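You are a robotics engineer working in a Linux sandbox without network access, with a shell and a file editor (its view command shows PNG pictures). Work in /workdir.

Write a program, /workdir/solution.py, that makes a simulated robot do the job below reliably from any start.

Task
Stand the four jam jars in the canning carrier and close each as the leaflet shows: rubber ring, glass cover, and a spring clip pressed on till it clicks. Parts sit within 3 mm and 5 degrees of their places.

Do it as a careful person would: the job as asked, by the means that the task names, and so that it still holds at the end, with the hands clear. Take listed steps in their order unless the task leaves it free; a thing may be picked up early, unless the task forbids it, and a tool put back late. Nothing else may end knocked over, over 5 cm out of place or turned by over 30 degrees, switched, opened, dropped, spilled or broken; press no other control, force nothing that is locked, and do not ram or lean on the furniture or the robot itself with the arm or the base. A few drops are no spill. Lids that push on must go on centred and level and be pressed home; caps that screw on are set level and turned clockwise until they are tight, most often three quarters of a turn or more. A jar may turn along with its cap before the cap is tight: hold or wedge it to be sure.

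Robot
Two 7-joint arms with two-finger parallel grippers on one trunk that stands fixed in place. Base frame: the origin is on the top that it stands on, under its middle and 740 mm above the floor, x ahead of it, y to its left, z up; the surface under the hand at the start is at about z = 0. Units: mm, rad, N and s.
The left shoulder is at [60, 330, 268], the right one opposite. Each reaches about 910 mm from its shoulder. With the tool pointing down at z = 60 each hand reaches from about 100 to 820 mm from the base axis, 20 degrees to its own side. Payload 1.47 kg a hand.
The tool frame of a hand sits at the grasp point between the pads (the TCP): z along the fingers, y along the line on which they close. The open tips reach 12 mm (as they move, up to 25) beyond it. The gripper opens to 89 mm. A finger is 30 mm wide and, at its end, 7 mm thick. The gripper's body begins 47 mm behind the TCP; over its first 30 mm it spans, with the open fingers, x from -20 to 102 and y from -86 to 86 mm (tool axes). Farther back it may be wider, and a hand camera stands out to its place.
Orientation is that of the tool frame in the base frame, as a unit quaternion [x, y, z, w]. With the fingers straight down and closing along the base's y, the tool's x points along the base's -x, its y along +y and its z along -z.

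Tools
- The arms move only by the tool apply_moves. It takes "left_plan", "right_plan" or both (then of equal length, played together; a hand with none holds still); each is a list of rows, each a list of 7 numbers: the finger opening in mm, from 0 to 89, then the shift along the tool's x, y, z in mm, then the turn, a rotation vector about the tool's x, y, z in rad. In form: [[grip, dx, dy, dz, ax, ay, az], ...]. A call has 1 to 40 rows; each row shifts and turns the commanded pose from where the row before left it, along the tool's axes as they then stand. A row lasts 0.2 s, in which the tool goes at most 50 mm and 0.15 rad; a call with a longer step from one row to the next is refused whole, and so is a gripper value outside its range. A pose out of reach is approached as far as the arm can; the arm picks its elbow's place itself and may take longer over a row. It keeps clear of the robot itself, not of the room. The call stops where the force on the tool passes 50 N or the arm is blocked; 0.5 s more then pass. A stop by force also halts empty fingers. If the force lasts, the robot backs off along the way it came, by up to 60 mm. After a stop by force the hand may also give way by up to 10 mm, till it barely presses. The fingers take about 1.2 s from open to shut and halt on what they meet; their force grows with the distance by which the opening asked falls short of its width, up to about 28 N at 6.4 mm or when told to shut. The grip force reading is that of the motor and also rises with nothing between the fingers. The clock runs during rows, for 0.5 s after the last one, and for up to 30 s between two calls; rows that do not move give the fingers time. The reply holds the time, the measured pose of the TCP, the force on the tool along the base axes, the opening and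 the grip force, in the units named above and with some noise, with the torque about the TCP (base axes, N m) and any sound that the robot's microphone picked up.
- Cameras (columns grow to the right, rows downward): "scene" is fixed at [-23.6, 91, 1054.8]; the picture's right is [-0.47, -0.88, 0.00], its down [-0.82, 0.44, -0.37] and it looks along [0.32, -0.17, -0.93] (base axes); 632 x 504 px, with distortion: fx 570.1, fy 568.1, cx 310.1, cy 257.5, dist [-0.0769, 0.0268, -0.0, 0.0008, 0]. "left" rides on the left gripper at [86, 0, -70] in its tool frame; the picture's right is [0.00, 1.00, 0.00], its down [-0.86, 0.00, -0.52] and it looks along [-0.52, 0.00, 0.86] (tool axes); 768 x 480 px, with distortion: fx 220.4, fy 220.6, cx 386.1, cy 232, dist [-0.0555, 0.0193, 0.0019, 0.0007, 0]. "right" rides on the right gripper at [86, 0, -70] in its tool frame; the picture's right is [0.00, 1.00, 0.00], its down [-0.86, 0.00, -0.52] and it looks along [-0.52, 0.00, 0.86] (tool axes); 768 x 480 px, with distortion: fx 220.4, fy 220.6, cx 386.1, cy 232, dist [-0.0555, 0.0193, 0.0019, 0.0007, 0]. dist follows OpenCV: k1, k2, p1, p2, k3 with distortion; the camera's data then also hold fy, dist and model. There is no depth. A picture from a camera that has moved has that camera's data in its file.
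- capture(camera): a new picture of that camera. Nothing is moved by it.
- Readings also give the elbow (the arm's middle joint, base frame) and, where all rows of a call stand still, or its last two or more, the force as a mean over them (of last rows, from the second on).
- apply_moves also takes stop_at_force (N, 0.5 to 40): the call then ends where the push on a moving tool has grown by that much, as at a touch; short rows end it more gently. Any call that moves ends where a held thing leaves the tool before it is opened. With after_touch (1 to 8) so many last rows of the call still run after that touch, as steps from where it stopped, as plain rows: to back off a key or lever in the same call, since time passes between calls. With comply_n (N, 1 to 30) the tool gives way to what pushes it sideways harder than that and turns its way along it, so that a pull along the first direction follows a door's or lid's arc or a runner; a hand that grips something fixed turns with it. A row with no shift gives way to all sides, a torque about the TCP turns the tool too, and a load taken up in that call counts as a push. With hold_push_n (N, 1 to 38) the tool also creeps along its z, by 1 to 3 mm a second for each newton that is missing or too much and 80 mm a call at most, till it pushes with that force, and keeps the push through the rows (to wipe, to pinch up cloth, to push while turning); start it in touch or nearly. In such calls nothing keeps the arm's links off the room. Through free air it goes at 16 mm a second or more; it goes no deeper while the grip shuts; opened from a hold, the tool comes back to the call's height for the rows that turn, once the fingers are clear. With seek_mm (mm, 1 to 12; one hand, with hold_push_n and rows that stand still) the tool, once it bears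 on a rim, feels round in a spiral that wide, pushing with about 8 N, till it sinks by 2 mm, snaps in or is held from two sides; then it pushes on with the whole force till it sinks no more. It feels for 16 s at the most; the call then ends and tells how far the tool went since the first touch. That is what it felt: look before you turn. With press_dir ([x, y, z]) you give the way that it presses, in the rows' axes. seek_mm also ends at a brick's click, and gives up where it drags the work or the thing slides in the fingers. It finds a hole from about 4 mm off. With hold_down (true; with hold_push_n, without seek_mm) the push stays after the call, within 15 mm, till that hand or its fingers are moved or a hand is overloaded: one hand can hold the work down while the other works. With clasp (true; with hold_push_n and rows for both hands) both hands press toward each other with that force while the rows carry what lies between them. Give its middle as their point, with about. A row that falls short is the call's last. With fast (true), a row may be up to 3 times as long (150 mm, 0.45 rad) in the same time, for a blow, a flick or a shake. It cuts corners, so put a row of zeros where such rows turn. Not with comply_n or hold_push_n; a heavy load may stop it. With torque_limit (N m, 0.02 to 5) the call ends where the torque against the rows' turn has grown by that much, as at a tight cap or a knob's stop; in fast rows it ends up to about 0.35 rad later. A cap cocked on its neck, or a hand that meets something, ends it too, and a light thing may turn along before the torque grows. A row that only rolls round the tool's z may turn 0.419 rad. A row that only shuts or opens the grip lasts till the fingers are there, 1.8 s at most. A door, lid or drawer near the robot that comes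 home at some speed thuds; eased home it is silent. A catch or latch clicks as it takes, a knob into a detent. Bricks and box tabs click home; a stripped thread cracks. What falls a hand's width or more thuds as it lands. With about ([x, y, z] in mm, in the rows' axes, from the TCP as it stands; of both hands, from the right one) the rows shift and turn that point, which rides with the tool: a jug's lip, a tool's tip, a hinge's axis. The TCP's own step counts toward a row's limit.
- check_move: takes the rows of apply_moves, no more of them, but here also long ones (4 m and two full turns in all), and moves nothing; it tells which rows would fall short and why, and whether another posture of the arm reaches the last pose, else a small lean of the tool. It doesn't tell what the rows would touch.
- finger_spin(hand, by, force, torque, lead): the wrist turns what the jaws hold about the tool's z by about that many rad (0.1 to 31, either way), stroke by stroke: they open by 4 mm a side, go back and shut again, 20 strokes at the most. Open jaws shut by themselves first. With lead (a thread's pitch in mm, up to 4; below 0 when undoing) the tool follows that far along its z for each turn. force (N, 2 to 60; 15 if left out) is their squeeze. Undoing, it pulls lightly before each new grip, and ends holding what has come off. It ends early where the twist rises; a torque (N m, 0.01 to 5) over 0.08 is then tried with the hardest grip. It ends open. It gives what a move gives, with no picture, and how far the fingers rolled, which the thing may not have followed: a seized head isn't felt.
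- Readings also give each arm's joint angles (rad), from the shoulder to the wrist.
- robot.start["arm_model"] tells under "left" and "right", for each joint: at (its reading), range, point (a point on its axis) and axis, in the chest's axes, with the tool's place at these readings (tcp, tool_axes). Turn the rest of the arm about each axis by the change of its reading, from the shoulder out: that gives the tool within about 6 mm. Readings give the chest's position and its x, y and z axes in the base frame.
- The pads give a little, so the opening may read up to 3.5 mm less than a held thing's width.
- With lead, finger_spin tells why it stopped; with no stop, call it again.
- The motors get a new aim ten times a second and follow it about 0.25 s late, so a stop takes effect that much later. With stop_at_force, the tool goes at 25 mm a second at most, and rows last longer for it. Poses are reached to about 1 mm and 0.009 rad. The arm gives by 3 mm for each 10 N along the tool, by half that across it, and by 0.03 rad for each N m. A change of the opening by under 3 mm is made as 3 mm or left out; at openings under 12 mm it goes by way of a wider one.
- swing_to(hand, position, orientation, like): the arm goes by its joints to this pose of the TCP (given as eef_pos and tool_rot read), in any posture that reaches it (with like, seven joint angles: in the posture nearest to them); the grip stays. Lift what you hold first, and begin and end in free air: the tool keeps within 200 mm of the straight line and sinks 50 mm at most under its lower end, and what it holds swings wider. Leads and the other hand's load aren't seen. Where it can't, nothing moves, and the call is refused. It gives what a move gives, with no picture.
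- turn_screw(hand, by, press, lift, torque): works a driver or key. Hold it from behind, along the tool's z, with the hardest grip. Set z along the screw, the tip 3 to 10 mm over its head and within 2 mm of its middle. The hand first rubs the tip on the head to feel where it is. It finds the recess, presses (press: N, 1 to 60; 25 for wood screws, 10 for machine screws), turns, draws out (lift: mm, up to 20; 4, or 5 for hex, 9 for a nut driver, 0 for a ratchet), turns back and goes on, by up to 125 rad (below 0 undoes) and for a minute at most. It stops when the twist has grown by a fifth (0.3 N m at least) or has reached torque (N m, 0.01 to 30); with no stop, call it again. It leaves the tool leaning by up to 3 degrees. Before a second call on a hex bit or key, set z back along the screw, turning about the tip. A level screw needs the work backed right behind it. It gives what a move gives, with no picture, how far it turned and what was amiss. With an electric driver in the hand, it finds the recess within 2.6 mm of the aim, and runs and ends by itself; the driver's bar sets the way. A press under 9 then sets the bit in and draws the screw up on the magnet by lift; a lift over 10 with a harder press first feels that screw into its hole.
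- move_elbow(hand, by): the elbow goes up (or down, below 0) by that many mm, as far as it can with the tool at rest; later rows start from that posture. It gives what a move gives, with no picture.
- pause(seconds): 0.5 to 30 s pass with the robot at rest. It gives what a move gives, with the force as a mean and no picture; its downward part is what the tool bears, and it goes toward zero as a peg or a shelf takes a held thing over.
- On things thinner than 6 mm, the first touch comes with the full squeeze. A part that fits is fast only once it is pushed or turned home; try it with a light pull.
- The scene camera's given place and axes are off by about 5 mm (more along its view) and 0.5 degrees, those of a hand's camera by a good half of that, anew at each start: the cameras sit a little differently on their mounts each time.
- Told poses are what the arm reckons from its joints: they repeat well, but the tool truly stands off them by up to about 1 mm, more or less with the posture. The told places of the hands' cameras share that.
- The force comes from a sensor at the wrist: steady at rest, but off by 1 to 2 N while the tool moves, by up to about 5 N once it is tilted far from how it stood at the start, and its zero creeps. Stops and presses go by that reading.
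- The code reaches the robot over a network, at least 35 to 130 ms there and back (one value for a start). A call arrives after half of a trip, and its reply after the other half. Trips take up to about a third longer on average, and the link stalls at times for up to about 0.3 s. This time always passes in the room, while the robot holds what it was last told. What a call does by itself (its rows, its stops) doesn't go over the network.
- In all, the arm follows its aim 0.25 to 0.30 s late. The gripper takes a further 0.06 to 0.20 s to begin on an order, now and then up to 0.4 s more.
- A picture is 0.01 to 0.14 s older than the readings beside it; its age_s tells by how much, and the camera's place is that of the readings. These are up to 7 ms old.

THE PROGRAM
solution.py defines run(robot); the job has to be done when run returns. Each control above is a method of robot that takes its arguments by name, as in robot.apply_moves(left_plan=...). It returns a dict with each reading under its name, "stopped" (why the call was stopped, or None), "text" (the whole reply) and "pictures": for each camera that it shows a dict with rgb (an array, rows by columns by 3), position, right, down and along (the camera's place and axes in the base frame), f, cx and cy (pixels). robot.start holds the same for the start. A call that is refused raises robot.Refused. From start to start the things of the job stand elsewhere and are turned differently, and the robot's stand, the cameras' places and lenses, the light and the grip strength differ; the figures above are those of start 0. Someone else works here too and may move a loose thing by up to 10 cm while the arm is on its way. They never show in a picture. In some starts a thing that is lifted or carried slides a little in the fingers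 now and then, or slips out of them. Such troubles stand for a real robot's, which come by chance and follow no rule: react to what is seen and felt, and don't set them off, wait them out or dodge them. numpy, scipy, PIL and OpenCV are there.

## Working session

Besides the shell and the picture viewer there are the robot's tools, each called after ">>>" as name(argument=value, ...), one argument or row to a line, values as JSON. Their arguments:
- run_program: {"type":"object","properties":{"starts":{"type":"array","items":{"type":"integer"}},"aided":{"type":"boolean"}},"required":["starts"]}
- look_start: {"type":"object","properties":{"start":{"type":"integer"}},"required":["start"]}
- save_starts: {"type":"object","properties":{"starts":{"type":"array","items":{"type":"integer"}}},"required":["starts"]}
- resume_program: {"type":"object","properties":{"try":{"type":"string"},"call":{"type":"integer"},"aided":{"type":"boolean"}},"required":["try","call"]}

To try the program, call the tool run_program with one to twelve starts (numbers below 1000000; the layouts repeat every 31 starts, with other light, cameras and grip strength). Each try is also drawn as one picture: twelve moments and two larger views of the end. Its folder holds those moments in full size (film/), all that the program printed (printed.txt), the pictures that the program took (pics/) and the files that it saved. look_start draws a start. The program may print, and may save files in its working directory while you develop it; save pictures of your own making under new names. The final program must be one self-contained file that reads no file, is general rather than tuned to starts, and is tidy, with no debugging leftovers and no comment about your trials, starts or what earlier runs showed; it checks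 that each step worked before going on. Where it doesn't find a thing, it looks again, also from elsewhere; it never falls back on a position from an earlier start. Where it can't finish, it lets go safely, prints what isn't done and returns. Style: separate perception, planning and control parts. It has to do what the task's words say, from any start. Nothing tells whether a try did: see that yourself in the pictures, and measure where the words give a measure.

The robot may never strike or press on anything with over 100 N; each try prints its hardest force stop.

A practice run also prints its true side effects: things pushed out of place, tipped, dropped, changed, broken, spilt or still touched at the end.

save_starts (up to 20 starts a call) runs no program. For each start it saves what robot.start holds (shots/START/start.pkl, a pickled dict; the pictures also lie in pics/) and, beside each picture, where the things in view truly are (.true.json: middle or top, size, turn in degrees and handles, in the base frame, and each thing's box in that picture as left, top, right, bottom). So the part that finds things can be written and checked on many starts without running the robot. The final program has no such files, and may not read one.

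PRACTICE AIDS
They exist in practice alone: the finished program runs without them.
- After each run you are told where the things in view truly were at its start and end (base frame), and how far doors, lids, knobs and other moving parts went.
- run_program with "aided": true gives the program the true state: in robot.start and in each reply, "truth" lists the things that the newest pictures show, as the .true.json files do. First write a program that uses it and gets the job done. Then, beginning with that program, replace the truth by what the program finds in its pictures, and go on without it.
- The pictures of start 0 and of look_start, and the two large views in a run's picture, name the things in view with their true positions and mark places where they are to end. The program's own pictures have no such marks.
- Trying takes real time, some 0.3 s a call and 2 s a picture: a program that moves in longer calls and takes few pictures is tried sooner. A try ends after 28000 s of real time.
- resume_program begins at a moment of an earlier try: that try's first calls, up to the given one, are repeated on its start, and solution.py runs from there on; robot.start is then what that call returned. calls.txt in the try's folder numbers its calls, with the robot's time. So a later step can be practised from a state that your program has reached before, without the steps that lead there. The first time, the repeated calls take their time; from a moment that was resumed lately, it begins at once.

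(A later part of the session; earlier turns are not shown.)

```bash
cd /workdir && ls && ls dev && wc -l src/*.py && cat build.sh && ls tries 2>/dev/null | tail -30
```

```text
__pycache__
build.sh
dev
lg
ov
pics
runs
shots
solution.py
src
start0
truth.py
view
base.py
bench.py
bias.py
cal0.pkl
cal0.py
collect.py
data.py
env.py
ex1.py
ex10.py
ex11.py
ex2.py
ex3.py
ex4.py
ex5.py
ex6.py
ex7.py
ex8.py
ex9.py
geo0.py
hooks.py
kin0.py
lint.py
live.py
ov.py
ov2.py
probe.py
refit.py
score.py
seated.py
show.py
simplan.py
slides.py
slips.py
spd.py
sub.py
t1.py
t_70.py
t_85.py
t_bias.py
t_cal.py
t_carr.py
t_cov.py
t_det.py
t_early.py
t_fit.py
t_hand.py
t_id.py
t_id2.py
t_jar.py
t_park.py
t_park2.py
t_ph.py
t_ph2.py
t_present.py
t_ref.py
t_ref2.py
t_rescue.py
t_rim.py
t_see.py
t_self.py
t_self2.py
t_self3.py
t_self4.py
t_sign.py
t_stock.py
t_stray.py
t_tab.py
t_turn.py
t_up.py
vw.py
why.py
   117 src/a_geometry.py
   114 src/b_body.py
   157 src/c_parts.py
   188 src/d1_views.py
    99 src/d2_detect.py
   151 src/d3_outline.py
    74 src/d4_room.py
   135 src/d5_things.py
    69 src/d6_strays.py
   433 src/e_planning.py
   211 src/f_control.py
   388 src/g_job.py
  2136 total
#!/bin/bash
# usage: build.sh [extra dev files]  -> solution.py
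cd /workdir; cat src/[a-z]*_*.py "$@" > solution.py; python3 -m pyflakes solution.py 2>/dev/null | grep -v hooks | head; python3 -m py_compile solution.py
```

```bash
cd /workdir && cat src/g_job.py
```

```text
# ======================================================================================
# The job
# ======================================================================================

# Where the left hand goes to look over the bench (x, y, z, turn); the right hand mirrors it.
OVERVIEW = [(380, 90, 330, 175), (380, 290, 330, -150), (380, 290, 330, -90),
            (340, 300, 330, -35), (410, 190, 330, 15), (360, 60, 330, 30)]
CLOSER_LOOKS = [(220, 120, 220, -20), (330, 30, 220, -60), (520, 60, 220, 140), (600, 200, 220, -170),
                (520, 330, 220, -120), (430, 560, 220, -100), (260, 620, 220, -50), (260, 620, 220, 20)]
MOST_MOVES, MOST_TROUBLES, MOST_LOOKS, MOST_RESCUES = 40, 10, 5, 4  # for each kind of part
GOOD_FIT, FAIR_FIT = (2.2, 3.5), (3.0, 5.0)  # how far a part may sit from its place, in mm and degrees


class Job:
    def __init__(self, robot):
        self.world = World()
        self.planner = Planner(robot.start, self.world)
        self.arms = {hand: Arm(robot, hand, self.planner) for hand in HANDS}
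        self.misses = []  # spots at which a part was looked for in vain
        self.corrections = 0

    def arm(self, hand):
        """Gets the other arm out of the way, so that this one can work."""
        if self.planner.working != hand:
            self.park(other(hand))
            self.planner.working = hand
        return self.arms[hand]

    def park(self, hand):
        arm = self.arms[hand]
        try:
            arm.travel(*self.planner.parking[hand])
        except Trouble:
            arm.rise(80)
            arm.travel(*self.planner.parking[hand])
        self.planner.rest(hand, arm.posture)

    def hands_in_turn(self):
        return sorted(HANDS, key=lambda hand: hand != self.planner.working)

    # ---- getting to know the bench

    def survey(self, stations):
        views = []
        for hand in self.hands_in_turn():
            arm, side = self.arm(hand), 1 if hand == "left" else -1
            arm.fingers(88)
            for x, y, z, turn in stations:
                poses = [shift(x + more, side * y, z) @ spin(side * turn) @ DOWNWARD for more in (0, 50, -50)]
                views.append(arm.look_from(np.array(poses)))
        return [view.past(self.world.load()) for view in views if view]

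    def calibrate_cameras(self, carrier):
        """Calibrates both cameras on the carrier, which stands near the given pose; tells whether that worked."""
        self.world.carrier = Thing(CARRIER, carrier)
        for hand in self.hands_in_turn():
            for height, turns in ((160, (100, 0, -100)), (130, (-50, 50, 150))):
                pose = calibrate(self.arm(hand).look_around(carrier[:2, 3], height, turns), carrier)
                if pose is not None:
                    carrier = self.world.carrier.pose = pose
                    break
            else:
                return False
        return True

    def get_bearings(self):
        for stations in (OVERVIEW, OVERVIEW + CLOSER_LOOKS, OVERVIEW):
            views = self.survey(stations)
            learn_bench_colour(views)
            self.world.room = find_backdrop(views) or self.world.room
            carrier = spot_carrier(views)
            if carrier is not None and self.calibrate_cameras(carrier):
                self.world.room = find_backdrop(views) or self.world.room
                self.take_stock(views)
                return
        raise Trouble("the carrier was not found")

    def take_stock(self, views):
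        """Finds all loose parts anew; if any is missing, it is looked for in the carrier and from nearer by."""
        for _ in range(MOST_RESCUES):
            if self.find_loose_parts(views):
                return
            if not self.rescue(next(filter(self.world.missing, STEPS))):
                break
            views = self.survey(OVERVIEW)
        self.find_loose_parts(views + self.survey(CLOSER_LOOKS))

    def is_new(self, part):
        """Whether a part that seems to be there has not been gone for in vain before; a single miss may be chance."""
        return sum(np.linalg.norm(part.middle - spot) < 20 for spot in self.misses) < 2

    def find_loose_parts(self, views):
        """Tells whether all parts are accounted for."""
        world, chart = self.world, Chart(views, *BENCH)
        world.loose = [part for part in world.loose if part.stack is not None]
        for kind in STEPS:
            world.on_bench += [thing.middle for thing in world.things()]
            if world.unseen(kind):
                self.gather(chart, kind)
            if kind is RING and not world.rack:
                world.rack = [Thing(RACK, part.pose @ shift(z=-RACK_TOP)) for part in world.loose
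                              if part.kind is RING and part.pose[2, 3] > RACK_TOP / 2]
        world.on_bench += [thing.middle for thing in world.things()]
        return not any(map(world.unseen, STEPS))

    def gather(self, chart, kind):
        """Notes the loose parts of one kind; where the chart leaves a doubt, a hand goes and looks."""
        world, looked_at = self.world, []

        def is_plausible(part):
            taken = looked_at + [known.middle for known in world.loose if known.kind.name == kind.name]
            return (self.is_new(part) and self.planner.is_free(part)
                    and all(np.linalg.norm(part.middle - spot) > 40 for spot in taken))

        for part, sure in find_parts(chart, kind.name, is_plausible, lambda part: world.remoteness(part.middle)):
            spot = part.middle
            if sure or (self.examine(self.arm(self.planner.hand_for(spot)), part) and is_plausible(part)):
                world.loose.append(part)
            else:
                looked_at.append(spot)
            if not world.unseen(kind) or len(looked_at) == MOST_LOOKS:
                return

    def examine(self, arm, part, views=()):
        """Looks at a part from several sides, and notes how it lies; tells whether it is there at all."""
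        views = [*views, *arm.look_around(part.middle, part.pose[2, 3] + part.kind.top + 120, (70, 0, -70))]
        found = identify(views, part) if views else None
        if found:
            (part.kind, part.pose), part.examined = found, True
        else:
            self.misses += [part.middle] * (2 if views else 1)
        return bool(found)

    # ---- taking a part

    def sight(self, arm, part, expected):
        """Measures a part that the hand is going for; one that lies otherwise than expected calls for a new plan."""
        view = arm.look()
        pose = measure([view], part.kind, expected)
        if pose is None or (apart(pose, expected) > 4.5 and not part.examined):
            arm.rise(np.clip(140 - arm.aim[2, 3], 0, 80))
            if not part.examined and self.examine(arm, part, [view]):
                raise Replan(f"a {part.kind.name} is not quite where it was seen")
            self.misses += [part.middle] * part.examined
            raise Trouble(f"a {part.kind.name} is not where it was seen")
        if part.kind is COVER and part.stack is None and is_upturned(view, pose):
            part.kind, part.pose = UPTURNED_COVER, pose
            raise Replan("a cover lies upside down")
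        return pose

    def pick(self, arm, visit, grip):
        part, pose = visit.target, visit.pose
        arm.fingers(grip.opening)
        arm.travel(visit.hover, visit.posture)
        for height in (part.kind.top - grip.floor + 6, 0):
            pose = self.sight(arm, part, pose)
            arm.descend(shift(z=height) @ pose @ grip.hold)
        view = arm.look()
        closer = measure([view], part.kind, pose, reach=2, turn=3)
        part.pose = pose if closer is None else closer
        # The pads centre the part and square it up between them; along them it stays where it is.
        x, _, z, _ = (inv(view.tool) @ part.pose @ grip.hold)[:, 3]
        if not arm.grasp(part.kind, grip, grip.hold @ shift(-x, 0, -z)):
            self.misses.append(part.middle)
            raise Trouble(f"the fingers missed a {part.kind.name}")
        self.world.loose.remove(part)
        arm.rise(part.kind.hover)
        self.check_hold(arm)

    def check_hold(self, arm):
        """Notes how the part sits in the hand, and gives the view past it."""
        view = arm.look()
        pose = measure_in_hand(view, arm.kind, view.tool @ inv(arm.hold))
        if pose is not None:
            arm.hold = inv(pose) @ view.tool
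        return view.past(placed_balls(view.tool @ inv(arm.hold), arm.kind.bulk))

    # ---- putting it down

    def sight_seat(self, views, place):
        """Measures the carrier and what the part is to go on, and gives the part's place as seen from here."""
        past_load = [view.past(self.world.load()) for view in views]
        for thing, seeing in zip([self.world.carrier, *place.stack[-1:]], (past_load, views)):
            pose = measure(seeing, thing.kind, thing.pose, 5, 3)
            if pose is None:
                raise Trouble(f"the {thing.kind.name} is not where it was seen")
            thing.pose = pose
        return self.world.seat(place.stack, place.kind).pose

    def put_in_place(self, arm, visit, grip):
        place, kind, views = visit.target, arm.kind, []
        turn = inv(place.pose) @ visit.pose
        for height in (kind.rim + 13, kind.rim + 8):
            views.append(self.check_hold(arm))
            seat = self.sight_seat(views, place)
            arm.descend(shift(z=height) @ seat @ turn @ arm.hold)
        if not arm.feel_home(seat @ turn @ arm.hold):
            raise Trouble(f"a {kind.name} did not go home in its place")
        arm.release(grip.opening, kind.hover)
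        if kind is CLIP:
            place.stack.append(Thing(kind, seat, stack=place.stack))
        else:
            self.inspect(arm, replace(place, pose=seat))

    def inspect(self, arm, place):
        """Measures a part that has been let go in its place; one that sits badly is noted as still loose."""
        kind, views = place.kind, [arm.look()]
        limits = GOOD_FIT if self.corrections < 4 else FAIR_FIT
        for turns in ((), (70, -70)):
            views += arm.look_around(place.middle, 190, turns)
            pose = measure(views, kind, place.pose, reach=8, turn=15)
            if pose is not None and np.less(misfit(pose, place.pose), limits).all():
                place.stack.append(Thing(kind, pose, stack=place.stack))
                return
        if pose is None:
            raise Trouble(f"a {kind.name} is not in its place")
        self.world.loose.append(Thing(kind, pose, stack=place.stack))
        self.corrections += 1

    def put_on_bench(self, arm, visit, grip):
        kind = visit.target.kind
        self.check_hold(arm)
        goal = visit.pose @ grip.let_go @ arm.hold
        arm.descend(shift(z=7) @ goal)
        arm.set_down(goal, grip.beyond)
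        arm.release(grip.opening, kind.hover)
        pose = measure([arm.look()], kind, visit.pose)
        self.world.loose.append(replace(visit.target, pose=visit.pose if pose is None else pose, cost=0))

    # ---- getting out of trouble

    def free_hand(self, move):
        """Gets the working hand clear; tells whether it held a part and could put that down on the bench."""
        arm = self.arms[self.planner.working]
        if arm.kind:
            try:
                visit = self.planner.way_back(move)
                arm.rise(np.clip(max(move.pick.hover[2, 3], move.place.hover[2, 3]) - arm.aim[2, 3], 0, arm.kind.hover))
                arm.travel(visit.hover, visit.posture)
                self.put_on_bench(arm, visit, replace(move.grip, let_go=np.eye(4)))
                return True
            except Trouble:
                arm.put_down_here()
        arm.release(max(arm.opening, move.grip.opening), np.clip(150 - arm.aim[2, 3], 0, 110))
        return False

    def check_carrier(self, arm, overview):
        """Measures the carrier anew, also if it has been moved."""
        for guess in (self.world.carrier.pose, spot_carrier(overview)):
            if guess is not None:
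                guess = shift(*guess[:3, 3]) @ spin(heading(self.world.carrier.pose))
                views = arm.look_around(guess[:2, 3], 190, (70, -70))
                pose = locate_carrier([view.past(self.world.load()) for view in views], guess)
                if pose is not None:
                    self.world.move_carrier(pose)
                    return

    def search_places(self, arm, kind):
        """Looks whether a part has got to one of the open places; it is then taken up again and put there properly."""
        self.world.loose = [part for part in self.world.loose if part.stack is None]
        for place in self.world.open_places(kind):
            pose = find_in_place(arm.look_around(place.middle, 190, (-70, 70)), place)
            if pose is not None and self.is_new(place):
                self.world.loose.append(replace(place, pose=pose))

    def rescue(self, kind):
        """Tries to get a part that has fallen into the carrier out on to the bench; tells whether there was one to try."""
        world = self.world
        if kind not in PINCHES or not world.unseen(kind):
            return False
        arm = self.arm(self.planner.hand_for(world.carrier.middle))
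        views = [view.past(world.load()) for side in range(0, 360, 90)
                 for view in arm.look_around((world.carrier.pose @ spin(side) @ shift(55))[:2, 3], 175, (70, -70))]
        pose = find_stray(views, kind, world)
        move = None if pose is None else self.planner.rescue(Thing(kind, pose))
        if move is None:
            return False
        arm, grip, opening = self.arm(move.hand), move.grip, move.grip.opening
        with contextlib.suppress(Trouble):
            arm.fingers(opening)
            arm.travel(move.pick.hover, move.pick.posture)
            for tool in (move.pick.hover @ shift(z=-35), pose @ grip.hold @ shift(z=-35), pose @ grip.hold):
                arm.descend(tool)
            if arm.grasp(kind, grip, grip.hold) and not arm.glide(move.pick.hover, 5, touch=10):
                arm.travel(move.place.hover, move.place.posture)
                arm.put_down_here()
                opening = max(opening, 50)
        self.planner.shun(move.hand, move.pick.hover)
        arm.release(opening, 0)
        arm.glide(arm.aim @ shift(z=-35))
        arm.rise(max(0, 150 - arm.aim[2, 3]))
        return True

    def recover(self, move, kind):
        """Looks at everything anew; at the carrier too if the hand had got as far as that."""
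        at_carrier = apart(self.arms[self.planner.working].pose, self.world.carrier.pose) < 150
        put_back = self.free_hand(move)
        views = self.survey(OVERVIEW)
        if at_carrier:
            self.check_carrier(self.arm(move.hand), views)
            if not put_back:
                self.search_places(self.arm(move.hand), kind)
        self.take_stock(views)

    # ---- the steps

    def next_move(self, kind):
        move = None if any(self.world.stacks) else self.planner.early_move()
        move = move or self.planner.next_move(*self.world.work_for(kind))
        if move is None:
            self.planner.shunned.clear()
            self.take_stock(self.survey(OVERVIEW))
            move = self.planner.next_move(*self.world.work_for(kind))
        if move is None:
            raise Trouble(f"no {kind.name} was found that can be brought to its place")
        return move

    def carry_out(self, move):
        arm = self.arm(move.hand)
        if not self.planner.can_carry(move):
            raise Replan("there is no free way for the part")
        self.pick(arm, move.pick, move.grip)
        arm.travel(move.place.hover, move.place.posture)
        put = self.put_on_bench if move.place.target.stack is None else self.put_in_place
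        put(arm, move.place, move.grip)
        self.planner.shunned.clear()

    def fill(self, kind):
        """Puts a part of this kind in each of the four places."""
        troubles, self.misses = 0, []
        for _ in range(MOST_MOVES):
            move = self.next_move(kind)
            try:
                self.carry_out(move)
            except Replan:
                self.free_hand(move)
            except Trouble:
                troubles += 1
                self.recover(move, kind)
                if troubles == MOST_TROUBLES and self.world.missing(kind):
                    raise
            if not self.world.missing(kind):
                return
        raise Trouble(f"the {kind.name}s took too many moves")

    def true_up(self):
        """Pressing on the clips may have jolted a ring round; its jar is then turned half of that back, by its clip."""
        world = self.world
        views = self.arm(self.planner.working).look_around(world.carrier.middle, 175, (100, 30, -30, -100))
        for stack in world.stacks:
            _, ring, _, clip = stack
            place = world.seat(stack, RING).pose
            askew = wrap(heading(measure_tab(views, ring.pose)) - heading(place))
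            move = abs(askew) > FAIR_FIT[1] - 2 and cheapest(self.planner.moves([clip], [clip]))
            if move:
                arm = self.arm(move.hand)
                arm.fingers(move.grip.opening)
                arm.travel(move.pick.hover, move.pick.posture)
                arm.descend(shift(z=0.5) @ move.pick.pose @ move.grip.hold)
                arm.fingers(move.grip.width - 5)
                arm.glide(arm.aim @ spin(np.clip(askew / 2, -3.5, 3.5)))
                arm.release(move.grip.opening, CLIP.hover)

    def work(self):
        self.get_bearings()
        for kind in STEPS:
            if kind is RING:
                self.planner.choose_tab_turn()
            self.fill(kind)
        self.true_up()

    def withdraw(self):
        try:
            self.park(self.planner.working)
        except Trouble:
            self.arms[self.planner.working].rise(60)


def run(robot):
    job = Job(robot)
    try:
        job.work()
    except Trouble as trouble:
        missing = ", ".join(f"{job.world.missing(kind)} of the {kind.name}s" for kind in STEPS if job.world.missing(kind))
        print(f"Not done, because {trouble}. Not in place: {missing or 'nothing'}.")
    job.withdraw()
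```

```bash
cd /workdir && cat src/a_geometry.py src/b_body.py src/c_parts.py
```

```text
"""Stand four jam jars in the canning carrier and close each with ring, cover and clip.

The file has five parts: geometry, the robot's body, perception, planning and control.
Lengths are in mm; angles are in degrees, except for those of the joints.
"""
import contextlib
import copy
import functools
import heapq
import itertools
from dataclasses import dataclass, field, replace

import cv2
import numpy as np
from scipy import ndimage
from scipy.optimize import least_squares
from scipy.spatial import ConvexHull, cKDTree
from scipy.spatial.transform import Rotation

# ======================================================================================
# Geometry: poses are 4 x 4 matrices; a part's frame lies in the middle of its underside
# ======================================================================================

inv = np.linalg.inv


def shift(x=0.0, y=0.0, z=0.0):
    pose = np.eye(4)
    pose[:3, 3] = x, y, z
    return pose


def _turn(degrees, i, j):
    c, s = np.cos(np.radians(degrees)), np.sin(np.radians(degrees))
    pose = np.eye(4)
    pose[i, i], pose[i, j], pose[j, i], pose[j, j] = c, -s, s, c
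    return pose


def roll(degrees):
    return _turn(degrees, 1, 2)


def pitch(degrees):
    return _turn(degrees, 2, 0)


def spin(degrees):
    return _turn(degrees, 0, 1)


def rigid(position, rotation):
    pose = shift(*position)
    pose[:3, :3] = rotation.as_matrix()
    return pose


def carry(pose, points):
    """Points given in the frame of a pose, or of each of several, in the outer frame."""
    return np.asarray(points, float) @ np.swapaxes(pose[..., :3, :3], -1, -2) + pose[..., None, :3, 3]


def heading(pose):
    return np.degrees(np.arctan2(pose[1, 0], pose[0, 0]))


def wrap(degrees, period=360):
    return (degrees + period / 2) % period - period / 2


def apart(a, b):
    """Distance between two poses as seen from above."""
    return float(np.hypot(*(a[:2, 3] - b[:2, 3])))


def misfit(a, b):
    """How far two upright poses are apart, and by how much their headings differ."""
    return apart(a, b), abs(wrap(heading(a) - heading(b)))


def circle(radius, z, count=72):
    angles = np.linspace(0, 2 * np.pi, count, endpoint=False)
    return np.c_[radius * np.cos(angles), radius * np.sin(angles), np.full(count, z)]


def along(corners, spacing=1.5):
    """Points spread along a line through the corners, and the line's direction at each."""
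    corners = np.array(corners, float)
    points, directions = [], []
    for a, b in zip(corners, corners[1:]):
        count = max(1, round(np.linalg.norm(b - a) / spacing))
        points += [a + (b - a) * (index + 0.5) / count for index in range(count)]
        directions += [(b - a) / np.linalg.norm(b - a)] * count
    return np.array(points), np.array(directions)


def balls_at(centres, radius):
    return np.c_[centres, np.full(len(centres), radius)]


def placed_balls(poses, balls):
    balls = np.asarray(balls, float)
    centres = carry(poses, balls[:, :3])
    return np.concatenate([centres, np.broadcast_to(balls[:, 3:], centres.shape[:-1] + (1,))], -1)


def ball_gaps(balls, others):
    """For each set of balls, its least distance from the other balls."""
    a, b = balls.astype(np.float32), np.swapaxes(others, -1, -2).astype(np.float32)
    squares = ((a[..., :3] ** 2).sum(-1, keepdims=True) + (b[..., :3, :] ** 2).sum(-2, keepdims=True)
               - 2 * a[..., :3] @ b[..., :3, :])
    return (np.sqrt(np.maximum(squares, 0)) - a[..., 3:] - b[..., 3:, :]).min((1, 2))


NO_BALLS = np.zeros((0, 4))
DOWNWARD = roll(180)  # fingers straight down, camera on the side of +x


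# ======================================================================================
# The robot's body: kinematics and shape
# ======================================================================================

HANDS = ("left", "right")
FINGER_HALF_WIDTH = 15
WRIST_BEHIND = 247
# The camera pole between the arms, as balls (x, y, z, radius): clamp, plate and rod.
POLE = np.array([(x, y, 22, 22) for x, y, _ in circle(29, 0, 10)] + [(0, 0, 55, 40), (-85, 0, 95, 35)]
                + [(x, y, 89, 14) for x in range(-58, 63, 20) for y in (-12, 12)]
                + [(-5 - 0.22 * min(z - 100, 650), 0, z, 26) for z in range(110, 1000, 30)], float)


def other(hand):
    return HANDS[1 - HANDS.index(hand)]


def tip_reach(opening):
    """How far the fingertips stand beyond the TCP; they swing forward as they shut."""
    return np.sqrt(55 ** 2 - (opening / 2 - 8.9) ** 2) - 29.8


def hand_balls(opening):
    """Balls (x, y, z, radius) in the tool's frame that fill fingers, gripper and camera."""
    finger = [(12, 3.5, 3.5, 3.5), (11, 4.5, 11, 4.5), (10, 5.5, 21, 5.5), (8, 8, 34, 8),
              (3, 16, 48, 13), (0, 25, 62, 16), (0, 27, 78, 17)]
    balls = [(x, side * (opening / 2 + out), tip_reach(opening) - back, radius)
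             for side in (-1, 1) for half, out, back, radius in finger for x in sorted({-half, 0, half})]
    body = [(0, -25, -78, 30), (0, 25, -78, 30), (0, -18, -115, 38), (0, 18, -115, 38), (0, 0, -160, 44),
            (0, 0, -200, 48), (0, 0, -245, 52), (-40, 0, -85, 18)]
    camera = [(94, -10, -74, 15), (94, 10, -74, 15), (77, -10, -84, 15), (77, 10, -84, 15), (55, 0, -105, 20)]
    return np.array(balls + body + camera)


class Chain:
    """Kinematics of one arm; every method works on many postures at once."""

    def __init__(self, start, hand):
        model, chest = start["arm_model"][hand], np.array(start["chest position"])
        self.rest, self.limits = np.array(model["at"]), np.array(model["range"])
        self.points = np.array(model["point"]) + chest
        self.axes = np.array(model["axis"]) / np.linalg.norm(model["axis"], axis=1)[:, None]
        self.tool = rigid(model["tcp"] + chest, Rotation.from_matrix(np.transpose(model["tool_axes"])))
        self.shoulder = self.points[0]
        self.sense = np.sign(self.axes[0, 2])

    def forward(self, postures):
        """The tool's poses, and a point on each joint's axis and the axis itself."""
        pose = np.tile(np.eye(4), (len(postures), 1, 1))
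        points, axes = [], []
        for joint, (point, axis) in enumerate(zip(self.points, self.axes)):
            points.append(pose[:, :3, :3] @ point + pose[:, :3, 3])
            axes.append(pose[:, :3, :3] @ axis)
            step = np.tile(np.eye(4), (len(postures), 1, 1))
            step[:, :3, :3] = Rotation.from_rotvec(np.outer(postures[:, joint] - self.rest[joint], axis)).as_matrix()
            step[:, :3, 3] = point - step[:, :3, :3] @ point
            pose = pose @ step
        return pose @ self.tool, np.stack(points, 1), np.stack(axes, 1)

    def seeds(self, poses):
        """Elbow-up postures that point at the poses."""
        wrist = poses[:, :2, 3] - WRIST_BEHIND * poses[:, :2, 2] - self.shoulder[:2]
        postures = np.tile([0, 0.2, 0, 2.0, 0, np.pi - 2.2, 0], (len(poses), 1))
        postures[:, 0] = self.sense * np.arctan2(wrist[:, 1], wrist[:, 0])
        rest = np.swapaxes(self.forward(postures)[0], 1, 2) @ poses
        postures[:, 6] = self.sense * np.arctan2(rest[:, 1, 0] - rest[:, 0, 1], rest[:, 0, 0] + rest[:, 1, 1])
        return postures

    def solve(self, poses, seeds=None):
        """Postures near the seeds that reach the poses, and which of them do so well inside the limits."""
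        postures = self.seeds(poses) if seeds is None else seeds.copy()
        mobility = np.array([1, 1, 0.1, 1, 0.6, 1, 1])
        searching = np.arange(len(poses))
        for _ in range(40):
            tool, points, axes = self.forward(postures[searching])
            goal = poses[searching]
            twist = Rotation.from_matrix(goal[:, :3, :3] @ np.swapaxes(tool[:, :3, :3], 1, 2)).as_rotvec()
            error = np.c_[goal[:, :3, 3] - tool[:, :3, 3], 200 * twist]
            jacobian = np.concatenate([np.cross(axes, tool[:, None, :3, 3] - points), 200 * axes], 2)
            weighted = jacobian * mobility[:, None]
            damped = np.swapaxes(jacobian, 1, 2) @ weighted + 25 * np.eye(6)
            step = (weighted @ np.linalg.solve(damped, error[..., None]))[..., 0]
            postures[searching] += step * 0.4 / np.maximum(np.abs(step).max(1, keepdims=True), 0.4)
            postures[:, 3] = np.clip(postures[:, 3], 0.65, self.limits[3, 1] - 0.07)
            searching = searching[np.abs(error).max(1) > 0.2]
            if not len(searching):
                break
        postures = (postures + np.pi) % (2 * np.pi) - np.pi
        good = ((postures > self.limits[:, 0] + 0.06) & (postures < self.limits[:, 1] - 0.06)).all(1)
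        good[searching] = False
        return postures, good

    def link_balls(self, points, axes):
        """Balls that fill the upper arm and the forearm, whose motors sit to one side of the joints."""
        shoulder, bend, elbow, wrist = (points[:, joint] for joint in (0, 2, 3, 4))
        aside = axes * self.sense
        upper, fore = bend - shoulder, wrist - elbow
        centres = ([shoulder + t * upper + out * aside[:, 1] for t, out in ((0, 72), (0.3, 76), (0.45, 15), (0.65, 0))]
                   + [(shoulder + 0.7 * upper + elbow) / 2, elbow, elbow - 58 * aside[:, 3]]
                   + [wrist - back * aside[:, 4] for back in (0, 60, 120, 180)]
                   + [elbow + 0.25 * fore - 55 * aside[:, 3], wrist - 220 * aside[:, 4] - 15 * aside[:, 3]]
                   + [wrist - back * aside[:, 4] - 45 * aside[:, 5] for back in (0, 70)])
        return np.concatenate([np.stack(centres, 1), np.full((len(points), len(centres), 1), 57)], 2)

    def column_balls(self):
        """Balls that fill the column under the shoulder."""
        x, y, top = self.shoulder
        return np.array([[x, y, z, 54] for z in np.arange(20, top - 40, 20)] + [[x, y, 0, 66], [x, y, top, 62]])

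    def keep_out(self):
        """Balls round the column that the robot lets no hand into."""
        x, y, top = self.shoulder
        return np.array([[x, y, z, np.interp(z, (60, 120, 240, top), (83, 73, 72, 66))] for z in np.arange(20, top, 15)])

# ======================================================================================
# The parts: sizes, and the ways to hold them
# ======================================================================================

@dataclass(eq=False)
class Kind:
    name: str
    posts: list  # upright cylinders (x, y, radius, top) that fill the part
    turns: tuple  # spins that leave it looking the same
    bulk: np.ndarray = None  # balls (x, y, z, radius) that wrap it while it is carried
    seat: float = 0  # height of its frame when it is in its place
    rim: float = 0  # how far over its place it would catch on what it goes into or on to
    home: float = 0  # how far over its place it may come to rest if it has not caught there
    hover: float = 0  # how far over it, or over its place, the hand stops to look

    @property
    def top(self):
        return max(post[3] for post in self.posts)


@dataclass(eq=False)
class Thing:
    kind: Kind
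    pose: np.ndarray
    cost: float = 0.0  # for a place that a part may be put: the effort left from there
    stack: list = None  # for a part or a place in the carrier: the parts that sit well in that pocket
    examined: bool = False  # whether it has been looked at from several sides where it now is

    @property
    def middle(self):
        return carry(self.pose, [(-18 * (self.kind is LYING_CLIP), 0, 0)])[0, :2]


@dataclass(eq=False)
class Grip:
    hold: np.ndarray  # the tool in the part's frame
    width: float
    opening: float
    cost: float
    final: bool = True  # whether the part can be put in its place with it
    beyond: float = 4  # how far past its expected height the part may be lowered to find the bench
    let_go: np.ndarray = field(default_factory=shift)  # the held part as it is let go, in the frame that it then takes

    @property
    def corners(self):
        """The outer corners of the fingertips in the tool's frame."""
        return [(x, y, tip_reach(self.width)) for x in (-FINGER_HALF_WIDTH, FINGER_HALF_WIDTH)
                for y in (-self.opening / 2 - 5, self.opening / 2 + 5)]

    @property
    def floor(self):
        """The height of the fingers' lowest corner in the part's frame."""
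        return carry(self.hold, self.corners)[:, 2].min()


POCKETS = [(x, y) for x in (42.7, -42.7) for y in (42.7, -42.7)]  # the carrier's handles lie on its x axis
POCKET_RADIUS, POCKET_RIM = 31, 25
RACK_TOP = 15
ANY_TURN = tuple(range(0, 360, 15))
CLIP_HALF = [(30.5, 0), (27.8, 3.5), (29.2, 6), (29.2, 26.3), (11, 26.3), (8.5, 35.5), (0, 36.5)]
CLIP_PROFILE = np.array([(0, y, z) for y, z in CLIP_HALF] + [(0, -y, z) for y, z in CLIP_HALF[-2::-1]])
CLIP_LAID = shift(z=7) @ pitch(-90)  # the clip's frame in that of a lying clip, whose hump points to -x
CLIP_UPTURNED = shift(z=37) @ pitch(180)  # and in that of a clip that rests on its hump

CARRIER = Kind("carrier", [(0, 0, 98, 5)] + [(x, y, POCKET_RADIUS + 1.5, POCKET_RIM) for x, y in POCKETS]
               + [(x, y, 7, 65) for x in (-99, 99) for y in range(-20, 21, 8)], (0, 180))
RACK = Kind("rack", [(x, y, 4, RACK_TOP) for x in (-11, 11) for y in range(-42, 43, 7)]
            + [(x, y, 16, 5) for x in (-30, 0, 30) for y in (-30, 0, 30)], (0,))  # as much as lies under one ring
JAR = Kind("jar", [(0, 0, 27, 68), (0, 0, 20.5, 75)], ANY_TURN, seat=5, rim=20, home=5, hover=105,
           bulk=np.vstack([balls_at(circle(18, 6, 8), 9), balls_at([(0, 0, 25), (0, 0, 42), (0, 0, 58)], 27)]))
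RING = Kind("ring", [(0, 0, 27.3, 3), (-31, 0, 5, 3)], (0,), seat=73, rim=7, home=3, hover=55,
            bulk=balls_at(circle(24.3, 1.5, 30), 3.5))  # its tab points to -x
COVER = Kind("cover", [(0, 0, 27.5, 12)], ANY_TURN, seat=76, rim=4, home=1.5, hover=60,
             bulk=np.vstack([balls_at(circle(21, 6, 12), 8), [(0, 0, 10, 15)]]))
UPTURNED_COVER = replace(COVER, seat=0)
CLIP = Kind("clip", [(0, y, 8, 37 if abs(y) < 10 else 28) for y in (-23, -14, -4, 4, 14, 23)], (0, 180),
            seat=63, rim=25, home=12, hover=75, bulk=balls_at(along(CLIP_PROFILE, 9)[0], 7))  # on its legs, at +y and -y
LYING_CLIP = Kind("clip", [(x, y, 5, 14) for x, y, _ in carry(CLIP_LAID, along(CLIP_PROFILE, 9)[0])], (0,),
                  hover=65, bulk=placed_balls(CLIP_LAID, CLIP.bulk))
UPTURNED_CLIP = Kind("clip", [(0, y, 8, 37 if abs(y) > 20 else 11) for y in (-24, -12, 0, 12, 24)], (0, 180),
                     hover=70, bulk=placed_balls(CLIP_UPTURNED, CLIP.bulk))
STEPS = (JAR, RING, COVER, CLIP)
RIGHTED_FROM = {COVER: UPTURNED_COVER, CLIP: LYING_CLIP, LYING_CLIP: UPTURNED_CLIP}


def make_grip(point, tilt, width, opening, depth=None, floor=None, across=0.0, yaw=0.0, cost=0.0, **more):
    """Pads on both sides of a point, either a given depth past it or down to a given height.

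    With a tilt above zero the hand leans away from its camera.
    """
    if depth is None:
        angle = np.radians(tilt)
        depth = (point[2] - floor - FINGER_HALF_WIDTH * abs(np.sin(angle)) - across * np.sin(angle)) / np.cos(angle)
    hold = shift(*point) @ spin(yaw) @ DOWNWARD @ pitch(tilt) @ shift(-across, 0, depth - tip_reach(width))
    return Grip(hold, width, opening, cost, **more)


def low_grip(point, tilt, width, opening, floor, **more):
    """A grip on a flat part, which a leaning finger meets with its lower corner."""
    return make_grip(point, tilt, width, opening, floor=floor, across=np.clip(-tilt / 3, -9, 9), **more)


def flipping_grip():
    """Turned on to its edge and a little farther, and let go there, an upturned cover falls over the right way up."""
    tipped = pitch(110) @ shift(z=-6)
    rim = carry(tipped, circle(27.5, 12))
    foot = rim[rim[:, 2].argmin()]
    return low_grip((0, 0, 10), 65, 55, 72, 2.5, beyond=0, let_go=shift(-27.5, 0, 3) @ shift(*-foot) @ tipped)


def wall_grip(angle):
    """A leaning grip on the wall of a ring, to fetch one that lies too far out to be taken by its tab."""
    wall = carry(spin(angle), [(0, 24.3, 1.5)])[0]
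    return make_grip(wall, 30, 6, 22, floor=0, across=-12, yaw=angle, cost=8, final=False, beyond=2)


TILTS = (0, 15, -15, 30, -30, 45)
GRIPS = {
    JAR: [make_grip((0, 0, 66), tilt, 54, 78, depth=24, cost=abs(tilt) / 8 + 3 * (tilt < 0))
          for tilt in TILTS],
    RING: [make_grip((-29.2, 0, 3), tilt, 10, 20, floor=floor, across=FINGER_HALF_WIDTH, cost=cost, beyond=0)
           for tilt, floor, cost in ((-8, -3.5, 0), (0, -3, 1), (-20, -3.5, 3), (10, -7.5, 4), (-32, -3.5, 6),
                                     (-8, 0, 7), (-20, 0, 9))]
    + [wall_grip(angle) for angle in range(135, 406, 45)],
    COVER: [low_grip((0, 0, 10), tilt, 55, 72, 2.5, cost=abs(tilt) / 6) for tilt in TILTS],
    CLIP: [make_grip((0, 0, 32), 0, 21.6, 32, floor=28.3, beyond=-1)],
    LYING_CLIP: sorted([low_grip((-15, 0, 10), tilt, 61, 76, 2, yaw=yaw, cost=abs(tilt) / 10)
                        for tilt in TILTS for yaw in (0, 180)]
                       + [low_grip((-31.7, 0, 10), tilt, 10.5, 26, 2, yaw=yaw, cost=2 + abs(tilt) / 10)
                          for tilt in TILTS for yaw in (90, 270)]
                       + [low_grip((-9, y, 10), tilt, 3, 22, 2, yaw=yaw, cost=8 + abs(tilt) / 10)
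                          for y in (-29.2, 29.2) for tilt in (0, 20) for yaw in (0, 180)], key=lambda grip: grip.cost),
}
GRIPS[UPTURNED_COVER] = GRIPS[COVER]
GRIPS[UPTURNED_CLIP] = [low_grip((0, 0, 30), tilt, 61, 76, 18, cost=abs(tilt) / 10) for tilt in TILTS]
RIGHTING_GRIPS = {
    # Taken by its legs with the hand leaning over its hump, a lying clip can be turned on to its feet.
    LYING_CLIP: [make_grip((-21, 0, 1.5), tilt, 61, 76, depth=0, across=-FINGER_HALF_WIDTH, cost=cost, let_go=inv(CLIP_LAID))
                 for tilt, cost in ((55, 0), (62, 1))],
    # Tipped well over and let go, an upturned clip falls on its side.
    UPTURNED_CLIP: [low_grip((0, 0, 30), tilt, 61, 76, 20, yaw=180, cost=abs(tilt) / 10, beyond=0,
                             let_go=shift(-36, 0, 1) @ pitch(50) @ shift(-7)) for tilt in (0, -15, -30, 15)],
    UPTURNED_COVER: [flipping_grip()],
}

# Where a part that lies any way round can be pinched: the width there, and frames whose y is the line of closing.
ROUND_ABOUT = [spin(turn) for turn in range(0, 360, 20)]
PINCHES = {
    RING: {3: [turn @ shift(24.3, 0, 1.5) @ roll(90) for turn in ROUND_ABOUT],
           6: [turn @ shift(0, 24.3, 1.5) for turn in ROUND_ABOUT]},
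    COVER: {12: [turn @ shift(25, 0, 6) @ roll(90) for turn in ROUND_ABOUT],
            55: [turn @ shift(z=6) for turn in ROUND_ABOUT[:9]]},
    CLIP: {3: [shift(0, y, z) for y in (-29.2, 29.2) for z in (8, 18)] + [shift(0, y, 26.3) @ roll(90) for y in (-20, 20)],
           14: [shift(*point) @ spin(90) for point in along(CLIP_PROFILE, 10)[0]],
           21.6: [shift(z=32)], 61: [shift(z=10), shift(z=20)]},
}
```

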